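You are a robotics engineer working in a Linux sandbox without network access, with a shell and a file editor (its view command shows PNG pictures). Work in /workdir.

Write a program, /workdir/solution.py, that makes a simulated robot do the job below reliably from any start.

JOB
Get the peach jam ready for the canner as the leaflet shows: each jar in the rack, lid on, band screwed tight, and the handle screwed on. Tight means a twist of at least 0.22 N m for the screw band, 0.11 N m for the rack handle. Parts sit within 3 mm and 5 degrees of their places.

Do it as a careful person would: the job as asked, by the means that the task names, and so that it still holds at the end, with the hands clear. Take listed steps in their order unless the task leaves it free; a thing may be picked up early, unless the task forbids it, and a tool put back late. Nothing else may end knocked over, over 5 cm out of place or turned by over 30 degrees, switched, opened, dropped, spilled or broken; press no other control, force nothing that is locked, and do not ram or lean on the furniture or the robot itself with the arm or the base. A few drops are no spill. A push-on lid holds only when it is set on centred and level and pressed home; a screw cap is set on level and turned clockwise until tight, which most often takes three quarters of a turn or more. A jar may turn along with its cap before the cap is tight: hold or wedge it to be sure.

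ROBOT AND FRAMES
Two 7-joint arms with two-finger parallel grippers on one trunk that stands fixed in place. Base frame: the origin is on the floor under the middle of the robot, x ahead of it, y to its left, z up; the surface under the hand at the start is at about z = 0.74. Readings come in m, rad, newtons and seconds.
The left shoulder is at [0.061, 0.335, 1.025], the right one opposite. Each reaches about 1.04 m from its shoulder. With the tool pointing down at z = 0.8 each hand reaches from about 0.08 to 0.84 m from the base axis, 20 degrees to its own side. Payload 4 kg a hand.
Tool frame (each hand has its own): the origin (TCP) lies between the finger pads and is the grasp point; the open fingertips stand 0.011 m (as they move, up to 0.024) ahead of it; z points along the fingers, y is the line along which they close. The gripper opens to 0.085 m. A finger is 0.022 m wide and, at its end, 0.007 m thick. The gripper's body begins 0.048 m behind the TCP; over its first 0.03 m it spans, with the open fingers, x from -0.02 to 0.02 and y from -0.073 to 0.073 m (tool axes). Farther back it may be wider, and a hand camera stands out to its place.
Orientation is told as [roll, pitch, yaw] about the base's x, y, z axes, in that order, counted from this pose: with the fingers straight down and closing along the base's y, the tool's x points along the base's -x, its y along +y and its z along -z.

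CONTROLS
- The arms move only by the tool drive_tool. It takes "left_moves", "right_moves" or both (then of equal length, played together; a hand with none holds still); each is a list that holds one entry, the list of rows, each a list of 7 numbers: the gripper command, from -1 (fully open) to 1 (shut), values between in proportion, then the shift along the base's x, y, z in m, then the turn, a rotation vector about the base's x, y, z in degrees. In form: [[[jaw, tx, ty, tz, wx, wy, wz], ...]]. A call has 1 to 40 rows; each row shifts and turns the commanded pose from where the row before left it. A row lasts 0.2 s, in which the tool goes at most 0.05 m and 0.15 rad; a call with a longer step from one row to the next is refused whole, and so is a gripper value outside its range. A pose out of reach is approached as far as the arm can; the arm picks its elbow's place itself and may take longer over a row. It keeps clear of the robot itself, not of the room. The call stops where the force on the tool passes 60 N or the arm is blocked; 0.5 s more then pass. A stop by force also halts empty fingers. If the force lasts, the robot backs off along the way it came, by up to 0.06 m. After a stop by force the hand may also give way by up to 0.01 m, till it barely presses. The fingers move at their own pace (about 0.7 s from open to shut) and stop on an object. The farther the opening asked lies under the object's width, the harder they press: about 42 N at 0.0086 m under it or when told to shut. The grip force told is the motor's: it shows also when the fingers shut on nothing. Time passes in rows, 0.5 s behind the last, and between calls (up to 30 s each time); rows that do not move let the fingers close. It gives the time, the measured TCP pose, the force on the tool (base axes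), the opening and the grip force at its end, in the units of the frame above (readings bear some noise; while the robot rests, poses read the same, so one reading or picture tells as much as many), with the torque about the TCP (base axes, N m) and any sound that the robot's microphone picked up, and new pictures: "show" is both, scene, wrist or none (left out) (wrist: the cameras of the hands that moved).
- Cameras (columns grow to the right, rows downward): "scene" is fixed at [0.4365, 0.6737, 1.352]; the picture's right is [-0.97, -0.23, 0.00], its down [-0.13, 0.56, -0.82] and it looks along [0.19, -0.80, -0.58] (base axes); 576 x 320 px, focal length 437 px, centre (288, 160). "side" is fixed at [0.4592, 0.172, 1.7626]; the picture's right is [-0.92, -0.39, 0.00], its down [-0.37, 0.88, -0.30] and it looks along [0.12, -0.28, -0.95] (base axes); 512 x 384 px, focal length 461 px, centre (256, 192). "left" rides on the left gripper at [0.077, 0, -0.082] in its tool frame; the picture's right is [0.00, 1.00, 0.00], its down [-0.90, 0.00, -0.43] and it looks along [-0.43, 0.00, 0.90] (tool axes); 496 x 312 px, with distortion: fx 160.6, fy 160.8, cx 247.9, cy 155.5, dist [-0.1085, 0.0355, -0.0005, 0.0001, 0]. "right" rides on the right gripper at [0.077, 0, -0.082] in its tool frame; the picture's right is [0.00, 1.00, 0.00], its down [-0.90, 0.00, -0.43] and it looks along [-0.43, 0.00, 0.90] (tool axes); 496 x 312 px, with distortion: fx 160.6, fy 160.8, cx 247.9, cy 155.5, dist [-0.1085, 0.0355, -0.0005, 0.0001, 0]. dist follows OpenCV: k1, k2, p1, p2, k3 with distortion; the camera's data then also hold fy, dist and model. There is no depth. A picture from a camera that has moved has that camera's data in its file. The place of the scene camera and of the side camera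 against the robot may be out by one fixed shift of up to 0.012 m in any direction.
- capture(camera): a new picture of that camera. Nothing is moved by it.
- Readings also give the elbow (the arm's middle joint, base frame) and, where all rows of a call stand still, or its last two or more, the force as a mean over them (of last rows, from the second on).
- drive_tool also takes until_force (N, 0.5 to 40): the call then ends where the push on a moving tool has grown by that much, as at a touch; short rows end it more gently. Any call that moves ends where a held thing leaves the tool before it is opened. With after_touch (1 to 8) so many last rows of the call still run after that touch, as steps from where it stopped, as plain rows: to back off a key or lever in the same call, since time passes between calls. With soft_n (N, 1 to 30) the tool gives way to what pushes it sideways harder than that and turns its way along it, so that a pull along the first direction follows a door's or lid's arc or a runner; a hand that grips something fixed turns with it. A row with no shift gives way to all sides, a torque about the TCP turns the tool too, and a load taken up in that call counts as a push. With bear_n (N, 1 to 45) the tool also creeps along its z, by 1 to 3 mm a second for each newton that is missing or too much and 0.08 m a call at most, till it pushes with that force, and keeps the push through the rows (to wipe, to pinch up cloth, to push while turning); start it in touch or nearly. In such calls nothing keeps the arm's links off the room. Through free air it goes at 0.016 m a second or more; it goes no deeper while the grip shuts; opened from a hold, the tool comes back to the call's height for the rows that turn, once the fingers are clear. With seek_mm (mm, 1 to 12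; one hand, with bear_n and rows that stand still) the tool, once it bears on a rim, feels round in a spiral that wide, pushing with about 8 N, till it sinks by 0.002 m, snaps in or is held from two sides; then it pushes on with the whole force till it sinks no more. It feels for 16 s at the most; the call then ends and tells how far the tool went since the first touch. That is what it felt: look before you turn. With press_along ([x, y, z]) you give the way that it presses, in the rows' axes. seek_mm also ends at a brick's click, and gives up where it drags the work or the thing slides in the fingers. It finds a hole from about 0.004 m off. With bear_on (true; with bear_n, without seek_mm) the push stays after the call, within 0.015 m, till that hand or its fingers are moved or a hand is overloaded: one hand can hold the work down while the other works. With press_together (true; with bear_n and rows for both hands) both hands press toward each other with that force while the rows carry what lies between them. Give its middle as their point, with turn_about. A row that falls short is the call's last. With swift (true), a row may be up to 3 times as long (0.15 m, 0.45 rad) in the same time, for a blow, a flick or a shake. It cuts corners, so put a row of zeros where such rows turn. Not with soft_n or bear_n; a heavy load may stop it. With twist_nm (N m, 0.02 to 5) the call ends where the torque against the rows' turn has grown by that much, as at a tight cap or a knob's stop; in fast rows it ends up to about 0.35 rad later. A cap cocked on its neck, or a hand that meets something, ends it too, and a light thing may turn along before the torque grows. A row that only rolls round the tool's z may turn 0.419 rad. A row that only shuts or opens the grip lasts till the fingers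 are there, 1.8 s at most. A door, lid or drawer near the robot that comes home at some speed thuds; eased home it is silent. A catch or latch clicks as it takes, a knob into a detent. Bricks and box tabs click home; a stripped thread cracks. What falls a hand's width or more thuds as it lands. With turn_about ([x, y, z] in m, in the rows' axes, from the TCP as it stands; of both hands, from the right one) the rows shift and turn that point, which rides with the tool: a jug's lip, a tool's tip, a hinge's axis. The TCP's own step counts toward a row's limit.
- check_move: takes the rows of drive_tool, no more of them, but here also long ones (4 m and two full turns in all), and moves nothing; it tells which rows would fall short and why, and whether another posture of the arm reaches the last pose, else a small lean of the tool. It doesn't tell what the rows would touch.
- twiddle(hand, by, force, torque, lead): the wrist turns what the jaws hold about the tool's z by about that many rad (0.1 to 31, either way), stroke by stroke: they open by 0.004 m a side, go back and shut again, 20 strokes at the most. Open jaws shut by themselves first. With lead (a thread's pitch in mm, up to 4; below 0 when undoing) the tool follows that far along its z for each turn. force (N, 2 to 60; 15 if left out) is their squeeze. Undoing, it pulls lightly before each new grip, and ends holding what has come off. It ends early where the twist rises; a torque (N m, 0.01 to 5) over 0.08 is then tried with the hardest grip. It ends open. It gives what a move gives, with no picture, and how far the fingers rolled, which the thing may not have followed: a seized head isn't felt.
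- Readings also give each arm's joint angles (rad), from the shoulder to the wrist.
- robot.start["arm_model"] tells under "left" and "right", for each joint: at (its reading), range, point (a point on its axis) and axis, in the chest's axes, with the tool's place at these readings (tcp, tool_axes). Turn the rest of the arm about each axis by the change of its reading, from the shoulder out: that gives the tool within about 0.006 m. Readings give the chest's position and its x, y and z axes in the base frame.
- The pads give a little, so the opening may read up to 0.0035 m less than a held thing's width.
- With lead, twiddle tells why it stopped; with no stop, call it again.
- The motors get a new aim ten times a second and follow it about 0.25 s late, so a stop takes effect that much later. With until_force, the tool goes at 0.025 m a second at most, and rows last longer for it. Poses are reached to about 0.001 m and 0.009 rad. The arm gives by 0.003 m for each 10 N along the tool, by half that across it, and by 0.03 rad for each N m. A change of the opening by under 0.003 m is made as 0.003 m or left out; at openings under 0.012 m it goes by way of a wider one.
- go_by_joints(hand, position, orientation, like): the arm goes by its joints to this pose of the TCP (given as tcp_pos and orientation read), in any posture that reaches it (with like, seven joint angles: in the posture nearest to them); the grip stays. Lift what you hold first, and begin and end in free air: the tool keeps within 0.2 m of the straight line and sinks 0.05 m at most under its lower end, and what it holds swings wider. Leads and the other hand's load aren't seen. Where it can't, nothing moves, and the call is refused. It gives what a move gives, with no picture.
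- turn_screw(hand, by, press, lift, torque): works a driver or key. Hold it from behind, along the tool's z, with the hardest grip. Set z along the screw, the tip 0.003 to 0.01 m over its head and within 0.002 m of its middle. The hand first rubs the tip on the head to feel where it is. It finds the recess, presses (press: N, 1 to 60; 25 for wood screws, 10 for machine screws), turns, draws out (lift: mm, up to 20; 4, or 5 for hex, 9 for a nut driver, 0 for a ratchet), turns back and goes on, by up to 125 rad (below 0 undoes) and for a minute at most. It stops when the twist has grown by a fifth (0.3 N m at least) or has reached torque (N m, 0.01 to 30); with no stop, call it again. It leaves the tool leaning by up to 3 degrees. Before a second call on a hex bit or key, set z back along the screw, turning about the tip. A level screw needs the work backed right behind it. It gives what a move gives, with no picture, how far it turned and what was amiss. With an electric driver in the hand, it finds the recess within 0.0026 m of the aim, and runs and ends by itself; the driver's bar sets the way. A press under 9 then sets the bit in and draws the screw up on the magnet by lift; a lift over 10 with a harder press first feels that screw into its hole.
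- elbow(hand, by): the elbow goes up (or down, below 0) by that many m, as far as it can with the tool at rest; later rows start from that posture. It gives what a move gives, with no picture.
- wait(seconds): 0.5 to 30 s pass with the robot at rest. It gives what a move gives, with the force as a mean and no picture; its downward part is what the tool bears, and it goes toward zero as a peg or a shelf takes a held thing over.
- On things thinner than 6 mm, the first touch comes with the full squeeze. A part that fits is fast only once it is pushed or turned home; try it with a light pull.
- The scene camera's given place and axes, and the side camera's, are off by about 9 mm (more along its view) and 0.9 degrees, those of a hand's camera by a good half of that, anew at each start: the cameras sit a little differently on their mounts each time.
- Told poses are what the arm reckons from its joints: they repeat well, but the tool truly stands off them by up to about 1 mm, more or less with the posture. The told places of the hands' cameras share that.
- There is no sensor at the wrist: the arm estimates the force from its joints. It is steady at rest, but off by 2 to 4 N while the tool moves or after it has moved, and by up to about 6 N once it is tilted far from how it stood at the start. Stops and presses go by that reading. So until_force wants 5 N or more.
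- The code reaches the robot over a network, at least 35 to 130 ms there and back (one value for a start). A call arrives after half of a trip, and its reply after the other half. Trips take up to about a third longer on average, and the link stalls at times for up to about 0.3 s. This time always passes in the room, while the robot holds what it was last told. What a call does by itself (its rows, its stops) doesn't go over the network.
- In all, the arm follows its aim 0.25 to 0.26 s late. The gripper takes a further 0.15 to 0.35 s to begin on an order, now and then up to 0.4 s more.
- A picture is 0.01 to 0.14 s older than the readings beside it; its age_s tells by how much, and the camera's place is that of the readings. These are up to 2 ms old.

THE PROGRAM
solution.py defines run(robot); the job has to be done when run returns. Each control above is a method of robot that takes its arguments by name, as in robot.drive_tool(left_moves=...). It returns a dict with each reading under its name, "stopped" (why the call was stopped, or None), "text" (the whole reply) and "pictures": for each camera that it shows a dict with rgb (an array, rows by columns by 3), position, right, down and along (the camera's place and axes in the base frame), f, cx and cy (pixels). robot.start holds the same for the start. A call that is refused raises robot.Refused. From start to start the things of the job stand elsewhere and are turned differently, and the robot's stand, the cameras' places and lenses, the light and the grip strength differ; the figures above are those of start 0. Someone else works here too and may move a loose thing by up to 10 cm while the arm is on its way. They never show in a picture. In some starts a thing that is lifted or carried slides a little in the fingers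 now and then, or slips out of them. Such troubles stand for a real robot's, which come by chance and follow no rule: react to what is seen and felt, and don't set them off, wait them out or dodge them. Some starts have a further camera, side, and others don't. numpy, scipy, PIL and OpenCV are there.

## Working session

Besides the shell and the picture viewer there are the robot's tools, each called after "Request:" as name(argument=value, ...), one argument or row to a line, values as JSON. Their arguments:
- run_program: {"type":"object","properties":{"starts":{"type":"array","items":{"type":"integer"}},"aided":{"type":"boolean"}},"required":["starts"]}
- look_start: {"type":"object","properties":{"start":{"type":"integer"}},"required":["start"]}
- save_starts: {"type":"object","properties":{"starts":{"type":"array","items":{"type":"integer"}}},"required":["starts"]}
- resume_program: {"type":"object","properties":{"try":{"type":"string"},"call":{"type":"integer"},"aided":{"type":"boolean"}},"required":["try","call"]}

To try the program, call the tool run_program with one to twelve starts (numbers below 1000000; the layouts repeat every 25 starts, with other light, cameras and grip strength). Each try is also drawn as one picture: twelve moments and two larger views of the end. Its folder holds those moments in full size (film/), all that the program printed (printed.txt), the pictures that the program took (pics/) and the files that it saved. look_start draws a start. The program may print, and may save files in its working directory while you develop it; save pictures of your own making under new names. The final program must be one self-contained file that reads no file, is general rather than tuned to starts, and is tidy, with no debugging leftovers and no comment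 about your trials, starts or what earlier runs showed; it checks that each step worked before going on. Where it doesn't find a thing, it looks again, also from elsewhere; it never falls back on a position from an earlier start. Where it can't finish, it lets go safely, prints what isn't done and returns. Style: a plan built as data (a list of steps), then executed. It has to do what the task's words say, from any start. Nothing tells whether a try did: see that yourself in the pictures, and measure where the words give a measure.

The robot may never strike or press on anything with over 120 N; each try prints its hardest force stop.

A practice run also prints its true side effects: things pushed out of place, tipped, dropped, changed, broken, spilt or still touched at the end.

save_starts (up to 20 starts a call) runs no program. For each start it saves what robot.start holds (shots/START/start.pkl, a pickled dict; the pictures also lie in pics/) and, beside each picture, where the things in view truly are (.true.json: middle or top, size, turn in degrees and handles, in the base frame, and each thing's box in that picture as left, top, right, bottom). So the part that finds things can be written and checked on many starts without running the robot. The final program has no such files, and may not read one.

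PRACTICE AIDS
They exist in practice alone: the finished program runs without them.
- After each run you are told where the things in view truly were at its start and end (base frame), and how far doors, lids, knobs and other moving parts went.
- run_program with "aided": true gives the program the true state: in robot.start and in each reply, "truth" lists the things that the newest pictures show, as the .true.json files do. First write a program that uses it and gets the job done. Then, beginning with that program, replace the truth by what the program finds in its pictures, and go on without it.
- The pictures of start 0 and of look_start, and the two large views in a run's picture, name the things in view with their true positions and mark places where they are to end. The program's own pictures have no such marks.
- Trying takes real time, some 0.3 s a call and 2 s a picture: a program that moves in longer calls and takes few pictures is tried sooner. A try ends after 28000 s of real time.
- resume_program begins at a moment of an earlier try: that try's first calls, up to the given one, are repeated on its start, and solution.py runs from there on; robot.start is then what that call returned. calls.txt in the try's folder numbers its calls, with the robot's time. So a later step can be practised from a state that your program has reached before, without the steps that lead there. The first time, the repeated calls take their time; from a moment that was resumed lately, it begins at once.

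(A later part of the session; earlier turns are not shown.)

View /workdir/start0/pics/000_side.png

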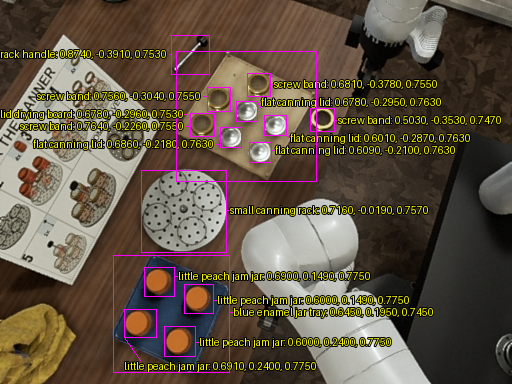

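View /workdir/start0/pics/000_scene.png

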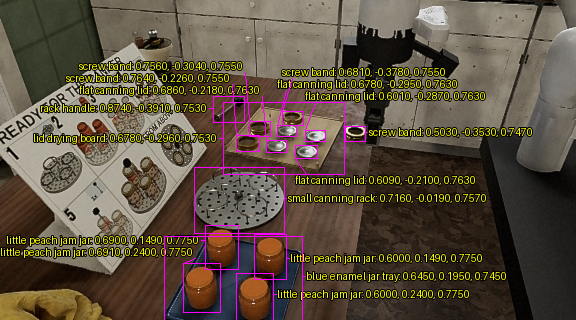

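```bash
cd /workdir && cat dev/h1.py dev/h2.py dev/e7.py dev/e8.py dev/e9.py dev/lay.py; python3 dev/lay.py 2>&1 | head -80
```

```text
def run(robot):
    link=Link(robot); R=Arm(link,'right'); L=Arm(link,'left')
    rack=np.array([0.593,0.116,0.749])
    axis=unit(heading(67.6)+UP*0.05); mid=np.array([0.723,-0.236,0.753])
    local=np.array([0,0,tips_ahead(0.006)-0.0075])
    def pick(mid,axis,yaw,tl,s,local):
        g=Pose.putting(local,mid+axis*s,yaw,tl)
        R.opening=0.03
        R.go(R.pose.raised_to(0.9)); R.go(g.raised_to(0.9)); R.go(g.shifted(UP*0.06)); show(R,'hover'); snap(link,'right','hover')
        R.go(g.shifted(UP*0.01)); R.settle(g.shifted(UP*0.01)); log(R.touch(g)); show(R,'at')
        R.grip(0); show(R,'grip'); snap(link,'right','grip')
        p=R.pose; la=p.axes.T@axis; foot=p.axes.T@(mid-axis*0.057-p.point); log('in tool',la,foot)
        return la,foot
    la,foot=pick(mid,axis,-112.4,0,0.02,local)
    p=R.pose
    R.go(p.shifted(UP*0.04)); log(truth(link,'handle'))
    axis=unit(heading(180)+UP*0.05); mid=np.array([0.62,-0.36,0.753])
    q=Pose.putting(foot,mid-axis*0.057,0,0)
    R.go(q.shifted(UP*0.04)); R.go(q.shifted(UP*0.006)); log(R.touch(q.shifted(-UP*0.004),5,0.002)); show(R,'laid'); R.grip(0.03); R.go(q.shifted(UP*0.05)); log(truth(link,'handle'))
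    snap(link,'right','laid')
    tl=-40
    la,foot=pick(mid,axis,-180,tl,0.018,np.array([0,0,tips_ahead(0.006)-0.005]))
    p=R.pose
    R.go(p.shifted(UP*0.16)); show(R,'lift'); log(truth(link,'handle')); snap(link,'right','lift')
    t2=tl+90-2.9
    log(tool_axes(-150,t2)@la)
    up=Pose.putting(foot,at_height(rack,0.83),-7,t2)
    R.go(Pose(np.array([0.5,-0.25,0.92]),-7,t2)); show(R,'upright'); log(truth(link,'handle')); snap(link,'right','upright')
    R.go(up); R.settle(up); show(R,'over'); log(truth(link,'handle')); snap(link,'right','over')
    q=up.shifted(-UP*0.05); R.go(q); R.settle(q); show(R,'near'); log(truth(link,'handle')); snap(link,'right','near'); snap(link,'scene')
    log(R.touch(q.shifted(-UP*0.025),5,0.002)); show(R,'touch'); log('foot',R.pose.to_base(foot),truth(link,'handle')); snap(link,'right','touch')
def run(robot):
    link=Link(robot); R=Arm(link,'right'); L=Arm(link,'left'); R.opening=0
    rack=np.array([0.593,0.116,0.749])
    p=R.pose
    grip=np.array([0,0,0.019])
    q=Pose.putting(grip,at_height(rack,p.to_base(grip)[2]+0.004)+np.array([0.002,0.001,0]),-7,50)
    R.go(p.shifted(UP*0.004)); R.go(q); R.settle(q); show(R,'near'); log(truth(link,'handle'))
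    log(R.touch(q.shifted(-UP*0.02),5,0.002)); show(R,'touch'); log(truth(link,'handle'))
    rep=link.call('drive_tool',right_moves=[[[1,0,0,0,0,0,0]]*3],bear_n=8,seek_mm=5,press_along=[0,0,-1]); say(rep); show(R,'seek'); log(truth(link,'handle'))
    snap(link,'right','seek')
    R.grip(0.02); show(R,'open'); link.call('wait',seconds=3); log(truth(link,'handle'))
    R.go(R.pose.backed(0.06)); log(truth(link,'handle')); snap(link,'right','free')
def run(robot):
    x=X(robot); x.jaw['right']=jaw_of(0.066)
    h='right'
    c=np.array([0.5485,0.0830])
    for i in range(2): x.drive(h,[[x.jaw[h],0,0,0,0,0,15.25]]*9)
    x.fine(h,[*c,0.87],down(20))
    o=[]
    for k in range(8):
        y0=x.last[h+'_orientation'][2]
        rep=x.drive(h,[[x.jaw[h],0,0,0,0,0,-2]]*15,twist_nm=0.05+0.05*(k%2)); o.append((bool(rep['stopped']),float(round(np.degrees(rep[h+'_orientation'][2]-y0),1))))
        x.move(h,[*c,0.87],down(20-10*k))
    print('air',o)
    def centre():
        x.take(x.r.capture(camera='side'))
        t=min(x.things('band'),key=lambda t:np.linalg.norm(np.array(t['centre'][:2])-c)); return np.array(t['centre'][:2])
    for w,F,tws in((0.040,30,(0.2,0.25,0.3)),(0.040,40,(0.3,0.35,0.4)),(0.036,45,(0.35,0.4))):
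      for tw in tws:
        c=centre()
        x.move(h,[*c,0.85],down(-40),jaw=jaw_of(w),still=3); x.fine(h,[*c,0.840],down(-40))
        x.drive(h,[[x.jaw[h],0,0,0,0,0,0]]*8,bear_n=F); x.show(h,'press %s %s'%(w,F))
        rep=x.drive(h,[[x.jaw[h],0,0,0,0,0,-1.5]]*14,bear_n=F,twist_nm=tw); x.show(h,'  turn %s'%tw)
        x.move(h,x.pose(h)[0]+[0,0,0.012],None); tr(x,c,('jam jar','band','canning rack'))
    for F,tw in((22,0.2),(26,0.22),(30,0.25),(34,0.3)):
        c=centre()
        x.move(h,[*c,0.85],down(-40),jaw=jaw_of(0.066),still=3); x.fine(h,[*c,0.827],down(-40)); x.grip(h,0)
        x.drive(h,[[x.jaw[h],0,0,0,0,0,0]]*5,bear_n=F); x.show(h,'side %s'%(F))
        rep=x.drive(h,[[x.jaw[h],0,0,0,0,0,-1.5]]*10,bear_n=F,twist_nm=tw); x.show(h,'  turn %s'%tw)
        x.grip(h,0.066); x.move(h,[*c,0.85],None); tr(x,c,('jam jar','band','canning rack'))
def run(robot):
    x=X(robot); x.jaw['right']=jaw_of(0.066)
    c=np.array([0.5485,0.0830]); H,T='right','left'
    # right is at yaw -254
    R=lean(-270,50); w=0.056
    corner=np.r_[c,0.7905]+np.array([0,-0.001,0])
    p=corner-R@np.array([-0.011,0,tipahead(w)])
    back=p-R[:,2]*0.06
    x.move(H,[c[0],c[1]-0.05,0.93],None)
    path(x,H,back+[0,0,0.06],(-254,0),(-270,50),jaw=jaw_of(0.068))
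    x.fine(H,back,R); x.snap(H,'hold'); x.fine(H,p,R); x.show(H,'at'); x.snap(H,'hold')
    x.grip(H,0); x.show(H,'pinch'); x.snap(H,'hold'); tr(x,c,('jam jar','band','canning rack'))
    b=22;y0=-20
    R=lean(y0,b); p=np.r_[c,0.805]-R@np.array([0,0,tipahead(0.057)])
    print(p)
    path(x,T,p-R[:,2]*0.07+[0,0.03,0],(0,0),(y0,b),jaw=jaw_of(0.068))
    x.move(T,p-R[:,2]*0.05,R);x.say(x.move(T,p,R,step=0.01)); x.show(T,'at'); x.snap('scene'); x.snap('side'); x.snap(T)
def run(robot):
    x=X(robot); x.jaw['left']=jaw_of(0.068); x.jaw['right']=1
    c=np.array([0.5487,0.0825]); H,T='right','left'
    b=25
    def at(y): R=lean(y,b); return np.r_[c,0.806]-R@np.array([0,0,tipahead(0.057)]),R
    p,R=x.pose(T); x.move(T,p+[0,0.0,0.04],R)
    for w,sg,n in((0.053,1,8),(0.053,-1,12),(0.051,-1,7),(0.0,-1,8),(0.0,-1,8)):
        p,R=at(-60 if sg<0 else -85)
        x.move(T,p+[0,0,0.03],R,jaw=jaw_of(0.068)); x.fine(T,p,R); x.show(T,'at')
        x.grip(T,w); x.show(T,'grip')
        for i in range(n):
            p,R=x.pose(T)
            rep=x.drive(T,[[x.jaw[T],0,0,0,0,0,1.5*sg]]*2+[[x.jaw[T],0,0,0,0,0,0]]*2,turn_about=(np.r_[c,0.807]-p).tolist())
            x.take(x.r.capture(camera='left'))
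            g=lambda n:min(x.things(n),key=lambda t:np.linalg.norm(np.array(t['centre'][:2])-c))
            F=np.array(rep[T+'_wrist_force']);d=np.array(rep[T+'_tcp_pos'])-np.r_[c,0.807]
            print('  yaw %.1f Tz %.2f (axis %.2f) holder %.2f F %s rel %d jar %d'%(np.degrees(rep[T+'_orientation'][2]),rep[T+'_torque'][2],rep[T+'_torque'][2]+np.cross(d,F)[2],rep[H+'_torque'][2],F,(g('band')['yaw']-g('jam jar')['yaw'])%360,g('jam jar')['yaw']),[l for l in rep['text'].split('\n') if 'sound' in l or 'crack' in l or 'hear' in l],rep['stopped'] or '')
        x.grip(T,0.068); p,R=x.pose(T); x.move(T,p+[0,0.0,0.03],R)
import json,glob,numpy as np
def layout(s):
    T=[]
    for f in sorted(glob.glob(f'/workdir/shots/{s}/pics/*.true.json')):
        for t in json.load(open(f))['things']:
            if not any(t['name']==u['name'] and t['centre']==u['centre'] for u in T): T.append(t)
    return T
if __name__=='__main__':
    for s in range(25):
        T=layout(s); g=lambda n:[t for t in T if n in t['name']]
        f=lambda t:'%.3f,%.3f'%tuple(t['centre'][:2])
        r=g('canning rack')[0];b=g('board')[0];h=g('handle')[0];tr=g('tray')[0]
        print(s,'rack',f(r),int(r['yaw']),'tray',f(tr),int(tr['yaw']),'board',f(b),int(b['yaw']),'H',f(h),h['centre'][2],int(h['yaw']),h['tilt'],'B',' '.join(f(t)+('' if t['centre'][2]>0.75 else 'T') for t in g('band')))
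0 rack 0.716,-0.019 -89 tray 0.645,0.195 -90 board 0.678,-0.296 -96 H 0.874,-0.391 0.753 172 87 B 0.503,-0.353T 0.681,-0.378 0.764,-0.226 0.756,-0.304
1 rack 0.648,0.008 -176 tray 0.594,0.248 -93 board 0.615,-0.250 -90 H 0.693,-0.328 0.805 -90 0 B 0.529,-0.432T 0.615,-0.328 0.693,-0.172 0.693,-0.250
2 rack 0.723,0.071 -91 tray 0.644,0.301 -91 board 0.665,-0.200 -90 H 0.811,-0.276 0.758 -103 82 B 0.511,-0.310T 0.665,-0.278 0.743,-0.122 0.743,-0.200
3 rack 0.593,0.116 -97 tray 0.555,0.350 -90 board 0.565,-0.150 -90 H 0.723,-0.236 0.753 -30 87 B 0.397,-0.208T 0.581,-0.242 0.643,-0.072 0.643,-0.150
4 rack 0.668,0.027 -83 tray 0.605,0.250 -90 board 0.615,-0.250 -90 H 0.758,-0.278 0.758 19 83 B 0.537,-0.328 0.783,-0.364T 0.693,-0.172 0.693,-0.250
5 rack 0.599,-0.017 -91 tray 0.547,0.202 -88 board 0.565,-0.300 -90 H 0.710,-0.364 0.757 18 92 B 0.448,-0.475T 0.565,-0.378 0.643,-0.222 0.643,-0.300
6 rack 0.719,0.029 -87 tray 0.648,0.249 -93 board 0.665,-0.250 -90 H 0.888,-0.328 0.753 144 87 B 0.510,-0.287T 0.739,-0.340 0.743,-0.172 0.743,-0.250
7 rack 0.623,0.023 -95 tray 0.555,0.250 -90 board 0.565,-0.250 -90 H 0.711,-0.272 0.758 46 83 B 0.665,-0.408T 0.545,-0.341 0.643,-0.172 0.643,-0.250
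8 rack 0.672,0.112 -93 tray 0.605,0.350 -90 board 0.615,-0.150 -90 H 0.616,-0.246 0.758 -112 83 B 0.493,-0.306T 0.781,-0.258T 0.693,-0.072 0.693,-0.150
9 rack 0.698,0.113 -90 tray 0.645,0.348 -81 board 0.677,-0.147 -92 H 0.758,-0.268 0.758 -102 82 B 0.664,-0.319T 0.674,-0.225 0.758,-0.072 0.755,-0.150
10 rack 0.704,0.167 -87 tray 0.655,0.400 -90 board 0.675,-0.103 -92 H 0.814,-0.187 0.757 -136 92 B 0.503,-0.211T 0.746,-0.177 0.756,-0.028 0.753,-0.106
11 rack 0.716,0.145 -94 tray 0.642,0.400 -85 board 0.665,-0.100 -90 H 0.742,-0.199 0.757 -126 92 B 0.498,-0.169T 0.665,-0.178 0.743,-0.022 0.743,-0.100
12 rack 0.646,-0.017 -87 tray 0.605,0.200 -90 board 0.615,-0.300 -90 H 0.602,-0.406 0.761 -104 87 B 0.526,-0.484T 0.782,-0.342T 0.693,-0.222 0.693,-0.300
13 rack 0.695,0.015 -90 tray 0.650,0.246 -85 board 0.665,-0.250 -90 H 0.809,-0.130 0.757 145 92 B 0.596,-0.421T 0.720,-0.323 0.740,-0.172 0.743,-0.250
14 rack 0.697,0.127 -86 tray 0.655,0.350 -90 board 0.665,-0.150 -90 H 0.820,-0.249 0.753 -9 87 B 0.505,-0.243T 0.665,-0.228 0.743,-0.072 0.747,-0.160
15 rack 0.703,-0.049 -88 tray 0.640,0.203 -90 board 0.665,-0.300 -90 H 0.827,-0.409 0.753 -15 87 B 0.554,-0.493T 0.665,-0.378 0.743,-0.222 0.756,-0.315
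16 rack 0.664,0.126 -96 tray 0.605,0.350 -90 board 0.615,-0.150 -90 H 0.693,-0.228 0.805 -90 0 B 0.560,-0.333T 0.781,-0.231T 0.693,-0.072 0.693,-0.150
17 rack 0.706,-0.042 -78 tray 0.655,0.198 -90 board 0.695,-0.314 -89 H 0.759,-0.409 0.758 -86 83 B 0.618,-0.393 0.696,-0.392 0.772,-0.235 0.773,-0.313
18 rack 0.707,0.141 -77 tray 0.651,0.395 -89 board 0.684,-0.117 -91 H 0.761,-0.196 0.805 -91 0 B 0.505,-0.154T 0.683,-0.195 0.763,-0.040 0.762,-0.118
19 rack 0.717,0.032 -91 tray 0.655,0.250 -90 board 0.689,-0.245 -92 H 0.764,-0.326 0.805 -92 0 B 0.604,-0.332 0.686,-0.323 0.770,-0.170 0.767,-0.248
20 rack 0.694,0.035 -89 tray 0.655,0.250 -90 board 0.665,-0.250 -90 H 0.673,-0.113 0.758 -169 83 B 0.618,-0.433T 0.665,-0.328 0.743,-0.172 0.830,-0.262T
21 rack 0.595,0.015 -90 tray 0.555,0.250 -90 board 0.565,-0.250 -90 H 0.713,-0.115 0.753 19 87 B 0.441,-0.431T 0.721,-0.351T 0.643,-0.172 0.643,-0.250
22 rack 0.709,0.119 -91 tray 0.643,0.346 -84 board 0.673,-0.159 -87 H 0.745,-0.009 0.754 98 87 B 0.493,-0.205T 0.677,-0.237 0.747,-0.078 0.751,-0.155
23 rack 0.670,0.061 -81 tray 0.605,0.300 -90 board 0.615,-0.200 -90 H 0.759,-0.293 0.757 -51 92 B 0.547,-0.374T 0.615,-0.278 0.697,-0.109 0.693,-0.200
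24 rack 0.716,0.076 -78 tray 0.611,0.304 -91 board 0.673,-0.197 -91 H 0.826,-0.287 0.753 155 87 B 0.594,-0.381T 0.672,-0.275 0.753,-0.120 0.851,-0.206T
```

```bash
cd /workdir && for r in runs/023*; do echo $r; tail -12 $r/out.txt | cut -c1-220; done; cat dev/truthsight.py
```

```text
runs/023_start1
== find_rack  call 4 t 14.7 cpu 1 [-0.3  0.4  0.   1.7 -0.   1.1  0.5] [-0.4  0.4 -0.   1.7  0.   1.1  0.5]
== calibrate left call 6 t 17.8 cpu 1 [ 0.5  0.5  0.   1.5  0.2  0.9 -0.5] [-0.4  0.4 -0.   1.7  0.   1.1  0.5]
== survey left call 16 t 32.1 cpu 1 [ 1.4  0.8  1.   1.9 -0.3  0.4 -0.8] [-0.4  0.4 -0.   1.7  0.   1.1  0.5]
== calibrate right call 20 t 36.7 cpu 1 [ 0.6  0.6  0.6  1.6 -0.5  0.7  0.2] [-0.4  0.4 -0.   1.7  0.   1.1  0.5]
== survey right call 31 t 54.9 cpu 1 [ 0.1  0.4  0.6  1.7 -0.3  1.1  0.8] [ 1.3  1.1  1.   1.  -0.3  1.  -1.1]
== handle_looks  call 35 t 60.5 cpu 1 [ 0.1  0.4  0.6  1.7 -0.3  1.1  0.8] [ 0.6  0.6  0.7  1.6 -0.5  0.7  0.2]
== draw_rack  call 42 t 69.5 cpu 1 [ 0.1  0.4  0.6  1.7 -0.3  1.1  0.8] [ 0.7  1.   1.   1.4 -0.6  1.  -0.7]
TROUBLE the fingers met something on their way round the boss [('draw_rack', 764), ('close_on', 810)]
 left t 83.9 [0.6484 0.0073 0.7885] [139.9  -0.2   0. ] F [ 0.7 -2.   0.4] T [ 0.18  0.14 -0.17] w 0.0308 0.1 stopped in row 3 (left hand): the force on the tool changed by as much
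     j [ 0.632  1.121  0.382  0.845 -0.365  1.225  0.368]
 right t 83.9 [ 0.4693 -0.4796  0.9596] [-170.    -0.1   -0.2] F [ 1.1  0.2 -0.3] T [-0.05  0.23 -0.14] w 0.0851 0.1 stopped in row 3 (left hand): the force on the tool changed by as much
     j [ 0.173  0.447  0.766  1.691 -0.34   1.141  0.862]
runs/023_start13
== put jar 2 call 112 t 165.8 cpu 3 [ 0.7  0.9  0.6  1.1 -0.5  1.3 -0.5] [ 0.1  0.4  0.6  1.7 -0.3  1.1  0.8]
== put lid 0 call 131 t 189.8 cpu 3 [ 0.8  1.   0.6  0.8 -0.5  1.4 -0.9] [ 0.1  0.4  0.6  1.7 -0.3  1.1  0.8]
   SLID lid [-0.      0.0014  0.0005] tool [ 0.0003 -0.0014 -0.0005] tilt 0
== put lid 3 call 150 t 216.0 cpu 4 [ 0.   0.4  0.6  1.7 -0.2  1.1  0.8] [ 0.7  1.2  0.5  0.4 -0.4  1.4 -0.3]
   SLID lid [-0.0012  0.0007 -0.0006] tool [-0.0011 -0.0009  0.0004] tilt 0
== put lid 1 call 168 t 237.4 cpu 4 [ 0.   0.4  0.6  1.7 -0.2  1.1  0.8] [ 0.6  1.   0.5  0.8 -0.4  1.2 -0.1]
   SLID lid [-0.0008  0.0012 -0.0003] tool [-0.0006 -0.0014  0.0003] tilt 0
== put lid 2 call 185 t 255.0 cpu 5 [ 0.   0.4  0.6  1.7 -0.2  1.1  0.8] [ 0.7  1.1  0.4  0.6 -0.4  1.5 -0.3]
== put band 0 call 202 t 273.5 cpu 5 [ 0.   0.4  0.6  1.7 -0.2  1.1  0.8] [ 0.7  0.9  0.4  1.  -0.3  1.3 -0.1]
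== put band 3 call 222 t 299.1 cpu 5 [ 0.   0.4  0.6  1.7 -0.2  1.1  0.8] [ 0.6  1.2  0.3  0.4 -0.3  1.4  0.4]
== put band 1 call 238 t 320.1 cpu 6 [ 0.   0.4  0.6  1.7 -0.2  1.1  0.8] [ 0.5  1.   0.2  0.8 -0.3  1.3  0.6]
== put band 2 call 256 t 339.3 cpu 6 [ 0.   0.4  0.6  1.7 -0.2  1.1  0.8] [ 0.7  1.   0.2  0.7 -0.2  1.5  0.4]
runs/023_start2
== find_rack  call 4 t 14.8 cpu 1 [-0.4  0.4 -0.   1.7  0.   1.1  0.5] [-0.4  0.4 -0.   1.7  0.   1.1  0.5]
== calibrate left call 6 t 17.7 cpu 1 [ 0.4  0.5 -0.   1.5  0.2  0.9 -0.5] [-0.4  0.4 -0.   1.7  0.   1.1  0.5]
== survey left call 16 t 31.2 cpu 1 [ 1.1  0.8  0.9  1.8 -0.4  0.4 -0.5] [-0.4  0.4 -0.   1.7  0.   1.1  0.5]
== calibrate right call 20 t 35.6 cpu 1 [ 0.6  0.6  0.7  1.6 -0.5  0.7  0.2] [-0.4  0.4 -0.   1.7  0.   1.1  0.5]
== survey right call 31 t 53.9 cpu 1 [ 0.1  0.4  0.7  1.7 -0.3  1.1  0.8] [ 1.   1.3  0.8  0.5 -0.2  1.3 -1.2]
== handle_looks  call 35 t 59.7 cpu 1 [ 0.1  0.4  0.7  1.7 -0.3  1.1  0.8] [ 0.5  0.6  0.5  1.6 -0.3  0.6  0.1]
== draw_rack  call 42 t 68.6 cpu 1 [ 0.1  0.4  0.7  1.7 -0.3  1.1  0.8] [ 0.5  1.2  0.8  0.7 -0.5  1.2 -1. ]
TROUBLE the fingers met something on their way round the boss [('draw_rack', 764), ('close_on', 810)]
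 left t 82.6 [0.7202 0.0738 0.79  ] [139.9  -8.9   0.3] F [0.5 1.3 2.2] T [-0.13  0.19 -0.02] w 0.0318 0.0 stopped in row 3 (left hand): the force on the tool changed by as much
     j [ 0.487  1.108  0.4    0.887 -0.478  1.077  0.581]
 right t 82.6 [ 0.4692 -0.4807  0.9605] [-170.3   -0.     0.1] F [-1.   0.1 -0.8] T [-0.02 -0.07 -0.11] w 0.0851 0.1 stopped in row 3 (left hand): the force on the tool changed by as much
     j [ 0.031  0.408  0.545  1.684 -0.23   1.112  0.749]
runs/023_start20
== put lid 1 call 187 t 242.2 cpu 5 [ 0.   0.4  0.5  1.7 -0.2  1.1  0.7] [ 0.7  0.9  0.5  0.9 -0.4  1.3  0.4]
== put band 3 call 206 t 264.4 cpu 5 [ 0.   0.4  0.5  1.7 -0.2  1.1  0.7] [ 0.7  1.1  0.4  0.6 -0.4  1.5  0.2]
== put band 0 call 224 t 288.0 cpu 5 [ 0.   0.4  0.5  1.7 -0.2  1.1  0.7] [ 0.6  1.   0.4  0.7 -0.4  1.3  0.4]
== put band 2 call 244 t 312.1 cpu 6 [ 0.   0.4  0.5  1.7 -0.2  1.1  0.7] [ 0.6  1.   0.3  0.7 -0.5  1.2  0.7]
TROUBLE the fingers met something on their way round the band [('put', 889), ('pick', 836), ('close_on', 810)]
 left t 321.0 [0.4699 0.4795 0.9599] [170.4  -0.    0.3] F [ 0.7 -2.2 -2.5] T [0.24 0.32 0.13] w 0.0709 0.0 
     j [ 0.007  0.408  0.513  1.679 -0.223  1.115  0.74 ]
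 right t 321.0 [ 0.7419 -0.1746  0.7744] [-130.    -9.4    0.2] F [ 0.4 -2.5  5.7] T [0.21 0.12 0.12] w 0.0739 0.5 
     j [ 0.302  1.11   0.33   0.923 -0.463  1.045  0.922]
[(' jam jar', [0.613, -0.01, 0.78], 0), ('ning lid', [0.698, -0.006, 0.811], 0), (' jam jar', [0.609, 0.074, 0.78], 0), ('ning lid', [0.694, 0.078, 0.811], 0), (' jam jar', [0.698, -0.006, 0.78], 0), ('ning lid', [0.613,
== put band 2 call 266 t 342.5 cpu 6 [-0.1  0.4  0.4  1.7 -0.2  1.1  0.7] [ 0.6  0.6  0.6  1.6 -0.4  0.6  0.2]
== put band 1 call 283 t 363.9 cpu 7 [-0.1  0.4  0.4  1.7 -0.2  1.1  0.7] [ 0.7  0.8  0.4  1.2 -0.3  1.1  0.4]
runs/023_start22
== put jar 1 call 90 t 141.1 cpu 2 [ 0.5  1.2  0.7  0.5 -0.6  1.5 -0.7] [-0.   0.4  0.5  1.7 -0.2  1.1  0.7]
== put jar 2 call 110 t 167.0 cpu 3 [ 0.6  0.9  0.7  1.2 -0.6  1.2 -0.4] [-0.   0.4  0.5  1.7 -0.2  1.1  0.7]
== put lid 0 call 128 t 191.9 cpu 3 [ 0.7  0.9  0.7  1.1 -0.6  1.3 -0.6] [-0.   0.4  0.5  1.7 -0.2  1.1  0.7]
   SLID lid [-0.0008  0.0013 -0.0005] tool [-0.0005 -0.0014  0.0003] tilt 0
== put lid 3 call 149 t 218.7 cpu 4 [ 0.1  0.4  0.7  1.7 -0.3  1.1  0.8] [ 0.8  1.1  0.4  0.6 -0.3  1.  -0.3]
== put lid 1 call 168 t 240.0 cpu 4 [ 0.1  0.4  0.7  1.7 -0.3  1.1  0.8] [ 0.7  1.   0.3  0.7 -0.3  1.1 -0.1]
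== put lid 2 call 186 t 259.8 cpu 5 [ 0.1  0.4  0.7  1.7 -0.3  1.1  0.8] [ 0.9  1.   0.4  0.8 -0.2  1.1 -0.3]
== put band 0 call 204 t 280.0 cpu 5 [ 0.1  0.4  0.7  1.7 -0.3  1.1  0.8] [ 0.7  0.9  0.3  0.9 -0.2  1.2 -0. ]
== put band 3 call 223 t 303.3 cpu 6 [ 0.1  0.4  0.7  1.7 -0.3  1.1  0.8] [ 0.8  1.1  0.4  0.7 -0.4  1.   0. ]
== put band 1 call 241 t 325.6 cpu 6 [ 0.1  0.4  0.7  1.7 -0.3  1.1  0.8] [ 0.5  1.1  0.2  0.6 -0.3  1.2  0.6]
== put band 2 call 261 t 350.1 cpu 6 [ 0.1  0.4  0.7  1.7 -0.3  1.1  0.8] [ 0.8  1.   0.2  0.8 -0.3  1.1  0.3]
   SLID band [-0.0015  0.0004  0.0005] tool [-0.0008 -0.0013 -0.0006] tilt 0
runs/023_start7
== put jar 0 call 42 t 68.2 cpu 1 [ 0.2  0.4  0.8  1.7 -0.3  1.1  0.9] [ 0.8  1.1  1.   1.3 -0.6  1.  -0.8]
== put jar 3 call 63 t 96.0 cpu 2 [ 0.6  1.1  0.6  0.8 -0.5  1.4 -0. ] [ 0.2  0.4  0.8  1.7 -0.3  1.1  0.9]
== put jar 1 call 83 t 118.9 cpu 2 [ 0.6  1.1  0.4  0.5 -0.4  1.5  0.3] [ 0.2  0.4  0.8  1.7 -0.3  1.1  0.9]
== put jar 2 call 101 t 140.9 cpu 3 [ 0.7  0.8  0.4  1.2 -0.4  1.1  0.5] [ 0.2  0.4  0.8  1.7 -0.3  1.1  0.9]
== put lid 0 call 119 t 161.8 cpu 3 [ 0.8  0.9  0.4  1.1 -0.4  1.2  0.3] [ 0.2  0.4  0.8  1.7 -0.3  1.1  0.9]
== put lid 3 call 139 t 189.0 cpu 4 [ 0.1  0.4  0.7  1.7 -0.3  1.1  0.8] [ 0.8  1.1  0.6  0.7 -0.5  1.3 -0.2]
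== put lid 1 call 158 t 209.2 cpu 4 [ 0.1  0.4  0.7  1.7 -0.3  1.1  0.8] [ 0.6  1.1  0.5  0.6 -0.5  1.5 -0.1]
== put lid 2 call 176 t 226.7 cpu 4 [ 0.1  0.4  0.7  1.7 -0.3  1.1  0.8] [ 0.8  1.   0.5  0.8 -0.4  1.4 -0.3]
== put band 0 call 194 t 245.2 cpu 5 [ 0.1  0.4  0.7  1.7 -0.3  1.1  0.8] [ 0.8  0.9  0.5  1.1 -0.4  1.3 -0.1]
== put band 3 call 214 t 268.4 cpu 5 [ 0.1  0.4  0.7  1.7 -0.3  1.1  0.8] [ 0.6  1.1  0.2  0.5 -0.3  1.4  0.9]
== put band 1 call 234 t 289.2 cpu 6 [ 0.1  0.4  0.7  1.7 -0.3  1.1  0.8] [ 0.6  0.9  0.3  1.  -0.3  1.2  0.6]
== put band 2 call 255 t 311.9 cpu 6 [ 0.1  0.4  0.7  1.7 -0.3  1.1  0.8] [ 0.8  1.   0.4  0.8 -0.3  1.4  0. ]


# ---- truth in place of vision (development only) ----
NAMES = {'jar': 'jam jar', 'lid': 'flat canning lid', 'band': 'screw band'}
class View:
    def __init__(self, picture, pose, opening, mount, load):
        self.pose, self.opening, self.load = pose, opening, load
def _things(view, name):
    return [t for t in view.truth if name in t['name']]
def _part(kind, t):
    return Part(kind, np.array(t['centre']) - UP * kind.height / 2)
def find_rack(view):
    T = _things(view, 'canning rack')
    return Rack(at_height(T[0]['centre'], RACK_FLOOR), wrapped(T[0]['yaw'], 90)) if T else None
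def track_rack(view, rack):
    r = find_rack(view)
    if r is None: log('   (rack not in truth)'); return rack
    r.yaw = rack.yaw + wrapped(r.yaw - rack.yaw, 90)
    return r
def fit_mount(views, rack):
    return np.zeros(6), rack
def take_stock(view, scene):
    for kind in (JAR, LID, BAND):
        for t in _things(view, NAMES[kind.name]):
            p = _part(kind, t)
            if all(apart(p.foot, q.foot) > 0.02 for q in scene.loose): scene.loose.append(p)
    for t in _things(view, 'board'): scene.board = Board(at_height(t['centre'], TABLE), t['yaw'])
    scene.leaflet = leaflet_solid(at_height(scene.rack.centre + [0.135, 0, 0], TABLE), 0.0)
def measure(view, part, within=0.008):
    T = sorted([_part(part.kind, t) for t in _things(view, NAMES[part.kind.name])], key=lambda p: apart(p.foot, part.foot))
    if not T or apart(T[0].foot, part.foot) > within:
        log('   (not in truth)', part.kind.name, part.foot); return part
    if abs(T[0].foot[2] - part.foot[2]) < 0.002: T[0].foot[2] = part.foot[2]
    return T[0]
def locate(view, part, scene):
    T = [_part(part.kind, t) for t in _things(view, NAMES[part.kind.name])]
    T = [p for p in T if all(apart(p.foot, q.foot) > 0.02 for q in scene.loose + sum(scene.stacks, []) if q is not part)]
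    if not T: return None
    p = min(T, key=lambda p: apart(p.foot, part.foot))
    if apart(p.foot, part.foot) > 0.003: log('   MOVED', part.foot, p.foot)
    return p
def measure_held(view, held):
    exp = held.in_base(view.pose)
    T = sorted(_things(view, NAMES[held.kind.name]), key=lambda t: np.linalg.norm(_part(held.kind, t).foot - exp.foot))
    if not T or np.linalg.norm(_part(held.kind, T[0]).foot - exp.foot) > 0.02:
        log('   (held not in truth)'); return held
    p = _part(held.kind, T[0]); d = p.foot - exp.foot
    if np.linalg.norm(d) > 0.0015 or T[0]['tilt'] > 1:
        log('   SLID', held.kind.name, d, 'tool', d @ view.pose.axes, 'tilt', T[0]['tilt'])
        q = p.in_tool(view.pose); q.axis = held.axis; return q
    return held
```

```bash
cd /workdir && for r in 015 016 017 018 019; do echo "--- $r"; cat runs/${r}_start3/out.txt | cut -c1-330 | head -48; done
```

```text
--- 015
near right t 247.1 [0.5808 0.1174 0.8609] [-7.  49.6  0. ] F [-1.6  0.3 -2.6] T [-0.1  -0.41 -0.32] w 0.0067 41.1 
[([0.594, 0.116, 0.832], -162.0, 0)]
True
touch right t 248.9 [0.58   0.1182 0.8568] [-7.1 49.8 -0.2] F [-2.5 -0.2 -3.3] T [-0.2  -0.54 -0.25] w 0.0067 41.5 stopped in row 5 (right hand): the force on the tool changed by as muc
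[([0.593, 0.117, 0.828], -163.0, 0)]
   | ["right joints allow a turn about the tool's z of: [5.76, -1.92]", 'the right tool went since the first touch: [-0.0002, -0.0007, -0.0075]', 'stopped in row 3 (right hand): it sank and bears again, or is held from two sides; the commanded pose is now the measured one']
seek right t 251.6 [0.5802 0.1179 0.8499] [-7.5 50.2 -0.1] F [-0.9 -0.7 -0.4] T [-0.12 -0.2  -0.13] w 0.0067 41.6 stopped in row 3 (right hand): it sank and bears again, or is held fro
[([0.594, 0.116, 0.821], -163.0, 0)]
open right t 253.0 [0.5802 0.1179 0.8499] [-7.5 50.2 -0.1] F [-0.7 -0.2 -0.4] T [-0.12 -0.17 -0.14] w 0.0199 0.1 
[([0.594, 0.116, 0.821], -163.0, 0)]
[([0.594, 0.116, 0.821], -163.0, 0)]
--- 016
at left t 267.8 [0.5941 0.1162 0.8837] [180.3  -0.2  -0.2] F [ 0.3  0.  -0.3] T [ 0.02  0.   -0.07] w 0.0499 0.2 
     [([0.594, 0.116, 0.757], -97.0, 0), ([0.594, 0.116, 0.821], -163.0, 0)]
   | ['fingers rolled: 3.002', 'strokes: 2']
tw left t 277.9 [0.5941 0.1164 0.8833] [8.3 0.2 0. ] F [ 1.3 -0.3  0.6] T [ 0.2   0.22 -0.08] w 0.0468 0.0 
     [([0.594, 0.116, 0.757], -97.0, 0), ([0.594, 0.116, 0.821], 25.0, 0)]
   | ['fingers rolled: 3.002', 'strokes: 3']
tw left t 303.1 [0.5938 0.1168 0.8832] [16.4  0.2 -0.4] F [0.4 0.6 0.1] T [-0.12  0.11 -0.09] w 0.0468 0.0 
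     [([0.594, 0.116, 0.757], -97.0, 0), ([0.594, 0.116, 0.82], -147.0, 0)]
   | ['fingers rolled: 3.002', 'strokes: 3']
tw left t 328.9 [0.5943 0.1171 0.8832] [24.4  0.4 -1.1] F [ 0.6 -1.2 -0.8] T [ 0.3  -0.04 -0.09] w 0.0461 0.1 
     [([0.594, 0.116, 0.757], -97.0, 0), ([0.594, 0.116, 0.82], 41.0, 0)]
   | ['fingers rolled: 3.002', 'strokes: 2']
tw left t 347.4 [0.5938 0.1176 0.8828] [332.7   1.   -1.3] F [ 0.7 -0.4 -0.5] T [ 0.18  0.07 -0.1 ] w 0.0473 0.1 
     [([0.594, 0.116, 0.757], -97.0, 0), ([0.594, 0.116, 0.819], -130.0, 0)]
   | ['fingers rolled: 3.002', 'strokes: 3']
tw left t 372.7 [0.5937 0.1171 0.8829] [340.3   0.7  -1.3] F [ 1.4 -0.5  1.1] T [ 0.37  0.26 -0.22] w 0.0473 0.1 
     [([0.594, 0.116, 0.757], -97.0, 0), ([0.594, 0.116, 0.819], 58.0, 0)]
   | ['fingers rolled: 3.002', 'strokes: 3']
tw left t 398.6 [0.5943 0.1169 0.8823] [348.2   0.2  -1.4] F [0.  0.9 1.1] T [ 0.22 -0.18 -0.36] w 0.0473 0.1 
     [([0.594, 0.116, 0.757], -97.0, 0), ([0.594, 0.116, 0.818], -114.0, 0)]
   | ['fingers rolled: 0.541', 'strokes: 2', 'stopped: the twist at the wrist rose to the torque asked for']
tw left t 422.2 [0.5948 0.1163 0.8827] [119.5  -1.3   1.4] F [ 1.  -0.2 -1. ] T [ 0.    0.3  -0.05] w 0.0473 0.1 the twist at the wrist rose to the torque asked for
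     [([0.593, 0.116, 0.757], -99.0, 0), ([0.593, 0.116, 0.818], -163.0, 0)]
   | ['fingers rolled: 0.035', 'strokes: 2', 'stopped: the twist at the wrist rose to the torque asked for']
tw left t 434.8 [0.5951 0.1164 0.8827] [111.9  -1.4   1.2] F [ 1.3  0.1 -0.3] T [ 0.16  0.13 -0.11] w 0.0473 0.1 the twist at the wrist rose to the torque asked for
     [([0.594, 0.117, 0.757], -107.0, 0), ([0.594, 0.117, 0.818], -171.0, 0)]
--- 017
 left t 398.7 [0.5942 0.1169 0.8823] [348.2   0.2  -1.4] F [-0.1  0.8  1.1] T [ 0.24 -0.19 -0.36] w 0.0473 0.1 
[-0.005  0.901 -0.787  1.243  0.607  1.225  2.571]
--- 018
 left t 398.7 [0.5942 0.1169 0.8824] [-11.8   0.2  -1.4] F [-0.1  0.8  1.1] T [ 0.24 -0.19 -0.36] w 0.0473 0.1 
[-0.005  0.901 -0.787  1.243  0.607  1.225  2.571]
grip left t 406.6 [0.5943 0.1164 0.8829] [167.8   0.2   0.2] F [2.6 0.1 0.5] T [ 0.33  0.12 -0.11] w 0.0317 42.1 
165.6 -0.14 [2.6 0.2 0.7] 0.0317  []
163.0 -0.06 [1.9 1.6 0.6] 0.0317 [-97.0, -119.0] []
160.5 -0.21 [3.  1.1 0.7] 0.0317  []
157.9 -0.1 [3.6 0.6 0. ] 0.0317 [-97.0, -125.0] []
155.5 -0.19 [ 2.5 -0.6 -1.5] 0.0317  []
152.9 -0.19 [-1.2  1.2 -2.3] 0.0317 [-97.0, -130.0] []
150.4 -0.22 [ 0.3 -0.3 -2.7] 0.0317  []
148.2 -0.22 [ 0.3 -1.4 -2.9] 0.0317 [-97.0, -134.0] []
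145.5 -0.08 [ 2.9 -2.4 -3.5] 0.0317  []
143.0 -0.11 [ 1.4 -2.  -3.2] 0.0317 [-97.0, -140.0] []
140.6 -0.13 [ 0.9 -1.6 -3.8] 0.0317  []
138.2 -0.11 [ 0.9 -1.9 -2.7] 0.0317 [-97.0, -144.0] []
135.8 -0.17 [ 0.9 -0.8 -5.4] 0.0317  []
133.2 -0.18 [ 0.2 -1.3 -6.4] 0.0317 [-100.0, -149.0] []
130.7 -0.22 [ 1.6  0.8 -6.4] 0.0317  []
128.1 0.01 [ 1.8  0.7 -6.2] 0.0317 [-105.0, -154.0] []
125.5 -0.05 [ 1.   0.5 -8.9] 0.0317  []
123.0 -0.01 [ 1.5  0.3 -7.8] 0.0317 [-110.0, -160.0] []
120.7 -0.16 [ 0.6  0.6 -8.1] 0.0317  []
118.0 -0.02 [ 0.9  0.2 -8.3] 0.0317 [-115.0, -165.0] []
115.5 -0.13 [ 0.6  0.1 -7.9] 0.0317  []
112.8 -0.11 [ 0.   0.2 -8.4] 0.0317 [-120.0, -170.0] []
110.5 -0.2 [ 0.6 -0.5 -8.7] 0.0317  []
108.0 -0.18 [ 0.7 -0.5 -9.1] 0.0317 [-125.0, -175.0] []
105.3 0.08 [ 0.6 -0.6 -9.4] 0.0317  []
103.0 -0.2 [-0.3 -0.9 -9.1] 0.0317 [-130.0, -180.0] []
100.3 -0.1 [ 2.  -0.9 -7.3] 0.0317  []
98.1 -0.34 [ 0.8 -1.2 -8.8] 0.0317 [-135.0, 176.0] []
95.7 -0.12 [-0.5 -1.5 -8.7] 0.0317  []
93.0 -0.25 [ 0.  -0.4 -8. ] 0.0317 [-140.0, 170.0] []
--- 019
grip left t 406.6 [0.5943 0.1164 0.8829] [167.8   0.2   0.2] F [2.6 0.1 0.5] T [ 0.33  0.12 -0.11] w 0.0317 42.1 
2 164.3 -0.14 [1.9 1.3 1.5] 0.8828 [-97.0, -118.0] -21.0 []
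2 160.1 -0.15 [0.5 1.4 2. ] 0.8828 [-97.0, -122.0] -25.0 []
2 155.8 0.19 [0.7 1.2 2.4] 0.8828 [-97.0, -126.0] -29.0 []
2 152.2 -0.07 [1.4 0.7 2.7] 0.8828 [-97.0, -130.0] -33.0 []
2 147.9 -0.19 [0.8 0.  1.3] 0.8827 [-97.0, -134.0] -37.0 []
2 143.9 0.0 [0.1 0.6 0.9] 0.8827 [-97.0, -138.0] -41.0 []
2 140.1 -0.19 [0.8 0.3 1. ] 0.8827 [-97.0, -142.0] -45.0 []
2 136.1 0.16 [-0.2  1.   1.8] 0.8826 [-97.0, -147.0] -50.0 []
2 132.3 0.12 [0.6 0.  2.4] 0.8826 [-97.0, -151.0] -54.0 []
2 128.4 0.02 [ 1.5 -0.2  0.4] 0.8826 [-97.0, -155.0] -58.0 []
2 124.3 0.08 [ 1.1 -0.2  0.9] 0.8826 [-97.0, -159.0] -62.0 []
2 120.6 0.15 [ 0.8 -0.1  2.7] 0.8825 [-97.0, -163.0] -66.0 []
2 116.8 0.2 [ 0.9 -0.8  1.4] 0.8825 [-101.0, -166.0] -65.0 []
2 112.8 0.33 [ 1.6 -0.3  2.3] 0.8824 [-105.0, -170.0] -65.0 []
9 109.1 0.26 [-1.4  0.9 10.3] 0.8825 [-106.0, -172.0] -66.0 []
9 104.8 0.47 [-0.3 -0.1  8.9] 0.8822 [-107.0, -173.0] -66.0 []
9 101.2 0.52 [ 0.7 -1.3  8.6] 0.882 [-109.0, -175.0] -66.0 []
9 97.0 0.53 [ 0.8 -0.7 10.1] 0.8815 [-111.0, -177.0] -66.0 []
9 92.9 0.26 [ 0.1 -0.7  9.3] 0.8812 [-112.0, -177.0] -65.0 []
9 88.8 0.25 [0.1 0.  8.8] 0.881 [-112.0, -177.0] -65.0 []
18 84.9 0.36 [-1.1  0.8 17. ] 0.8806 [-112.0, -177.0] -65.0 []
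18 81.2 0.43 [-0.8 -0.3 17.2] 0.8803 [-112.0, -177.0] -65.0 []
18 76.8 0.47 [-2.6  0.4 18.6] 0.8798 [-112.0, -177.0] -65.0 []
18 72.7 0.28 [-1.5  0.7 17.9] 0.8789 [-112.0, -178.0] -66.0 []
18 69.1 0.49 [-1.5  1.2 17.6] 0.8784 [-112.0, -178.0] -66.0 []
18 64.7 0.51 [-2.  -0.2 17.7] 0.878 [-112.0, -178.0] -66.0 []
18 61.1 0.53 [-0.6  0.  17.3] 0.8776 [-112.0, -178.0] -66.0 []
18 56.6 0.35 [-0.4 -0.5 18. ] 0.8768 [-112.0, -178.0] -66.0 []
18 52.7 0.31 [-0.5  0.5 18.4] 0.8763 [-112.0, -178.0] -66.0 []
```

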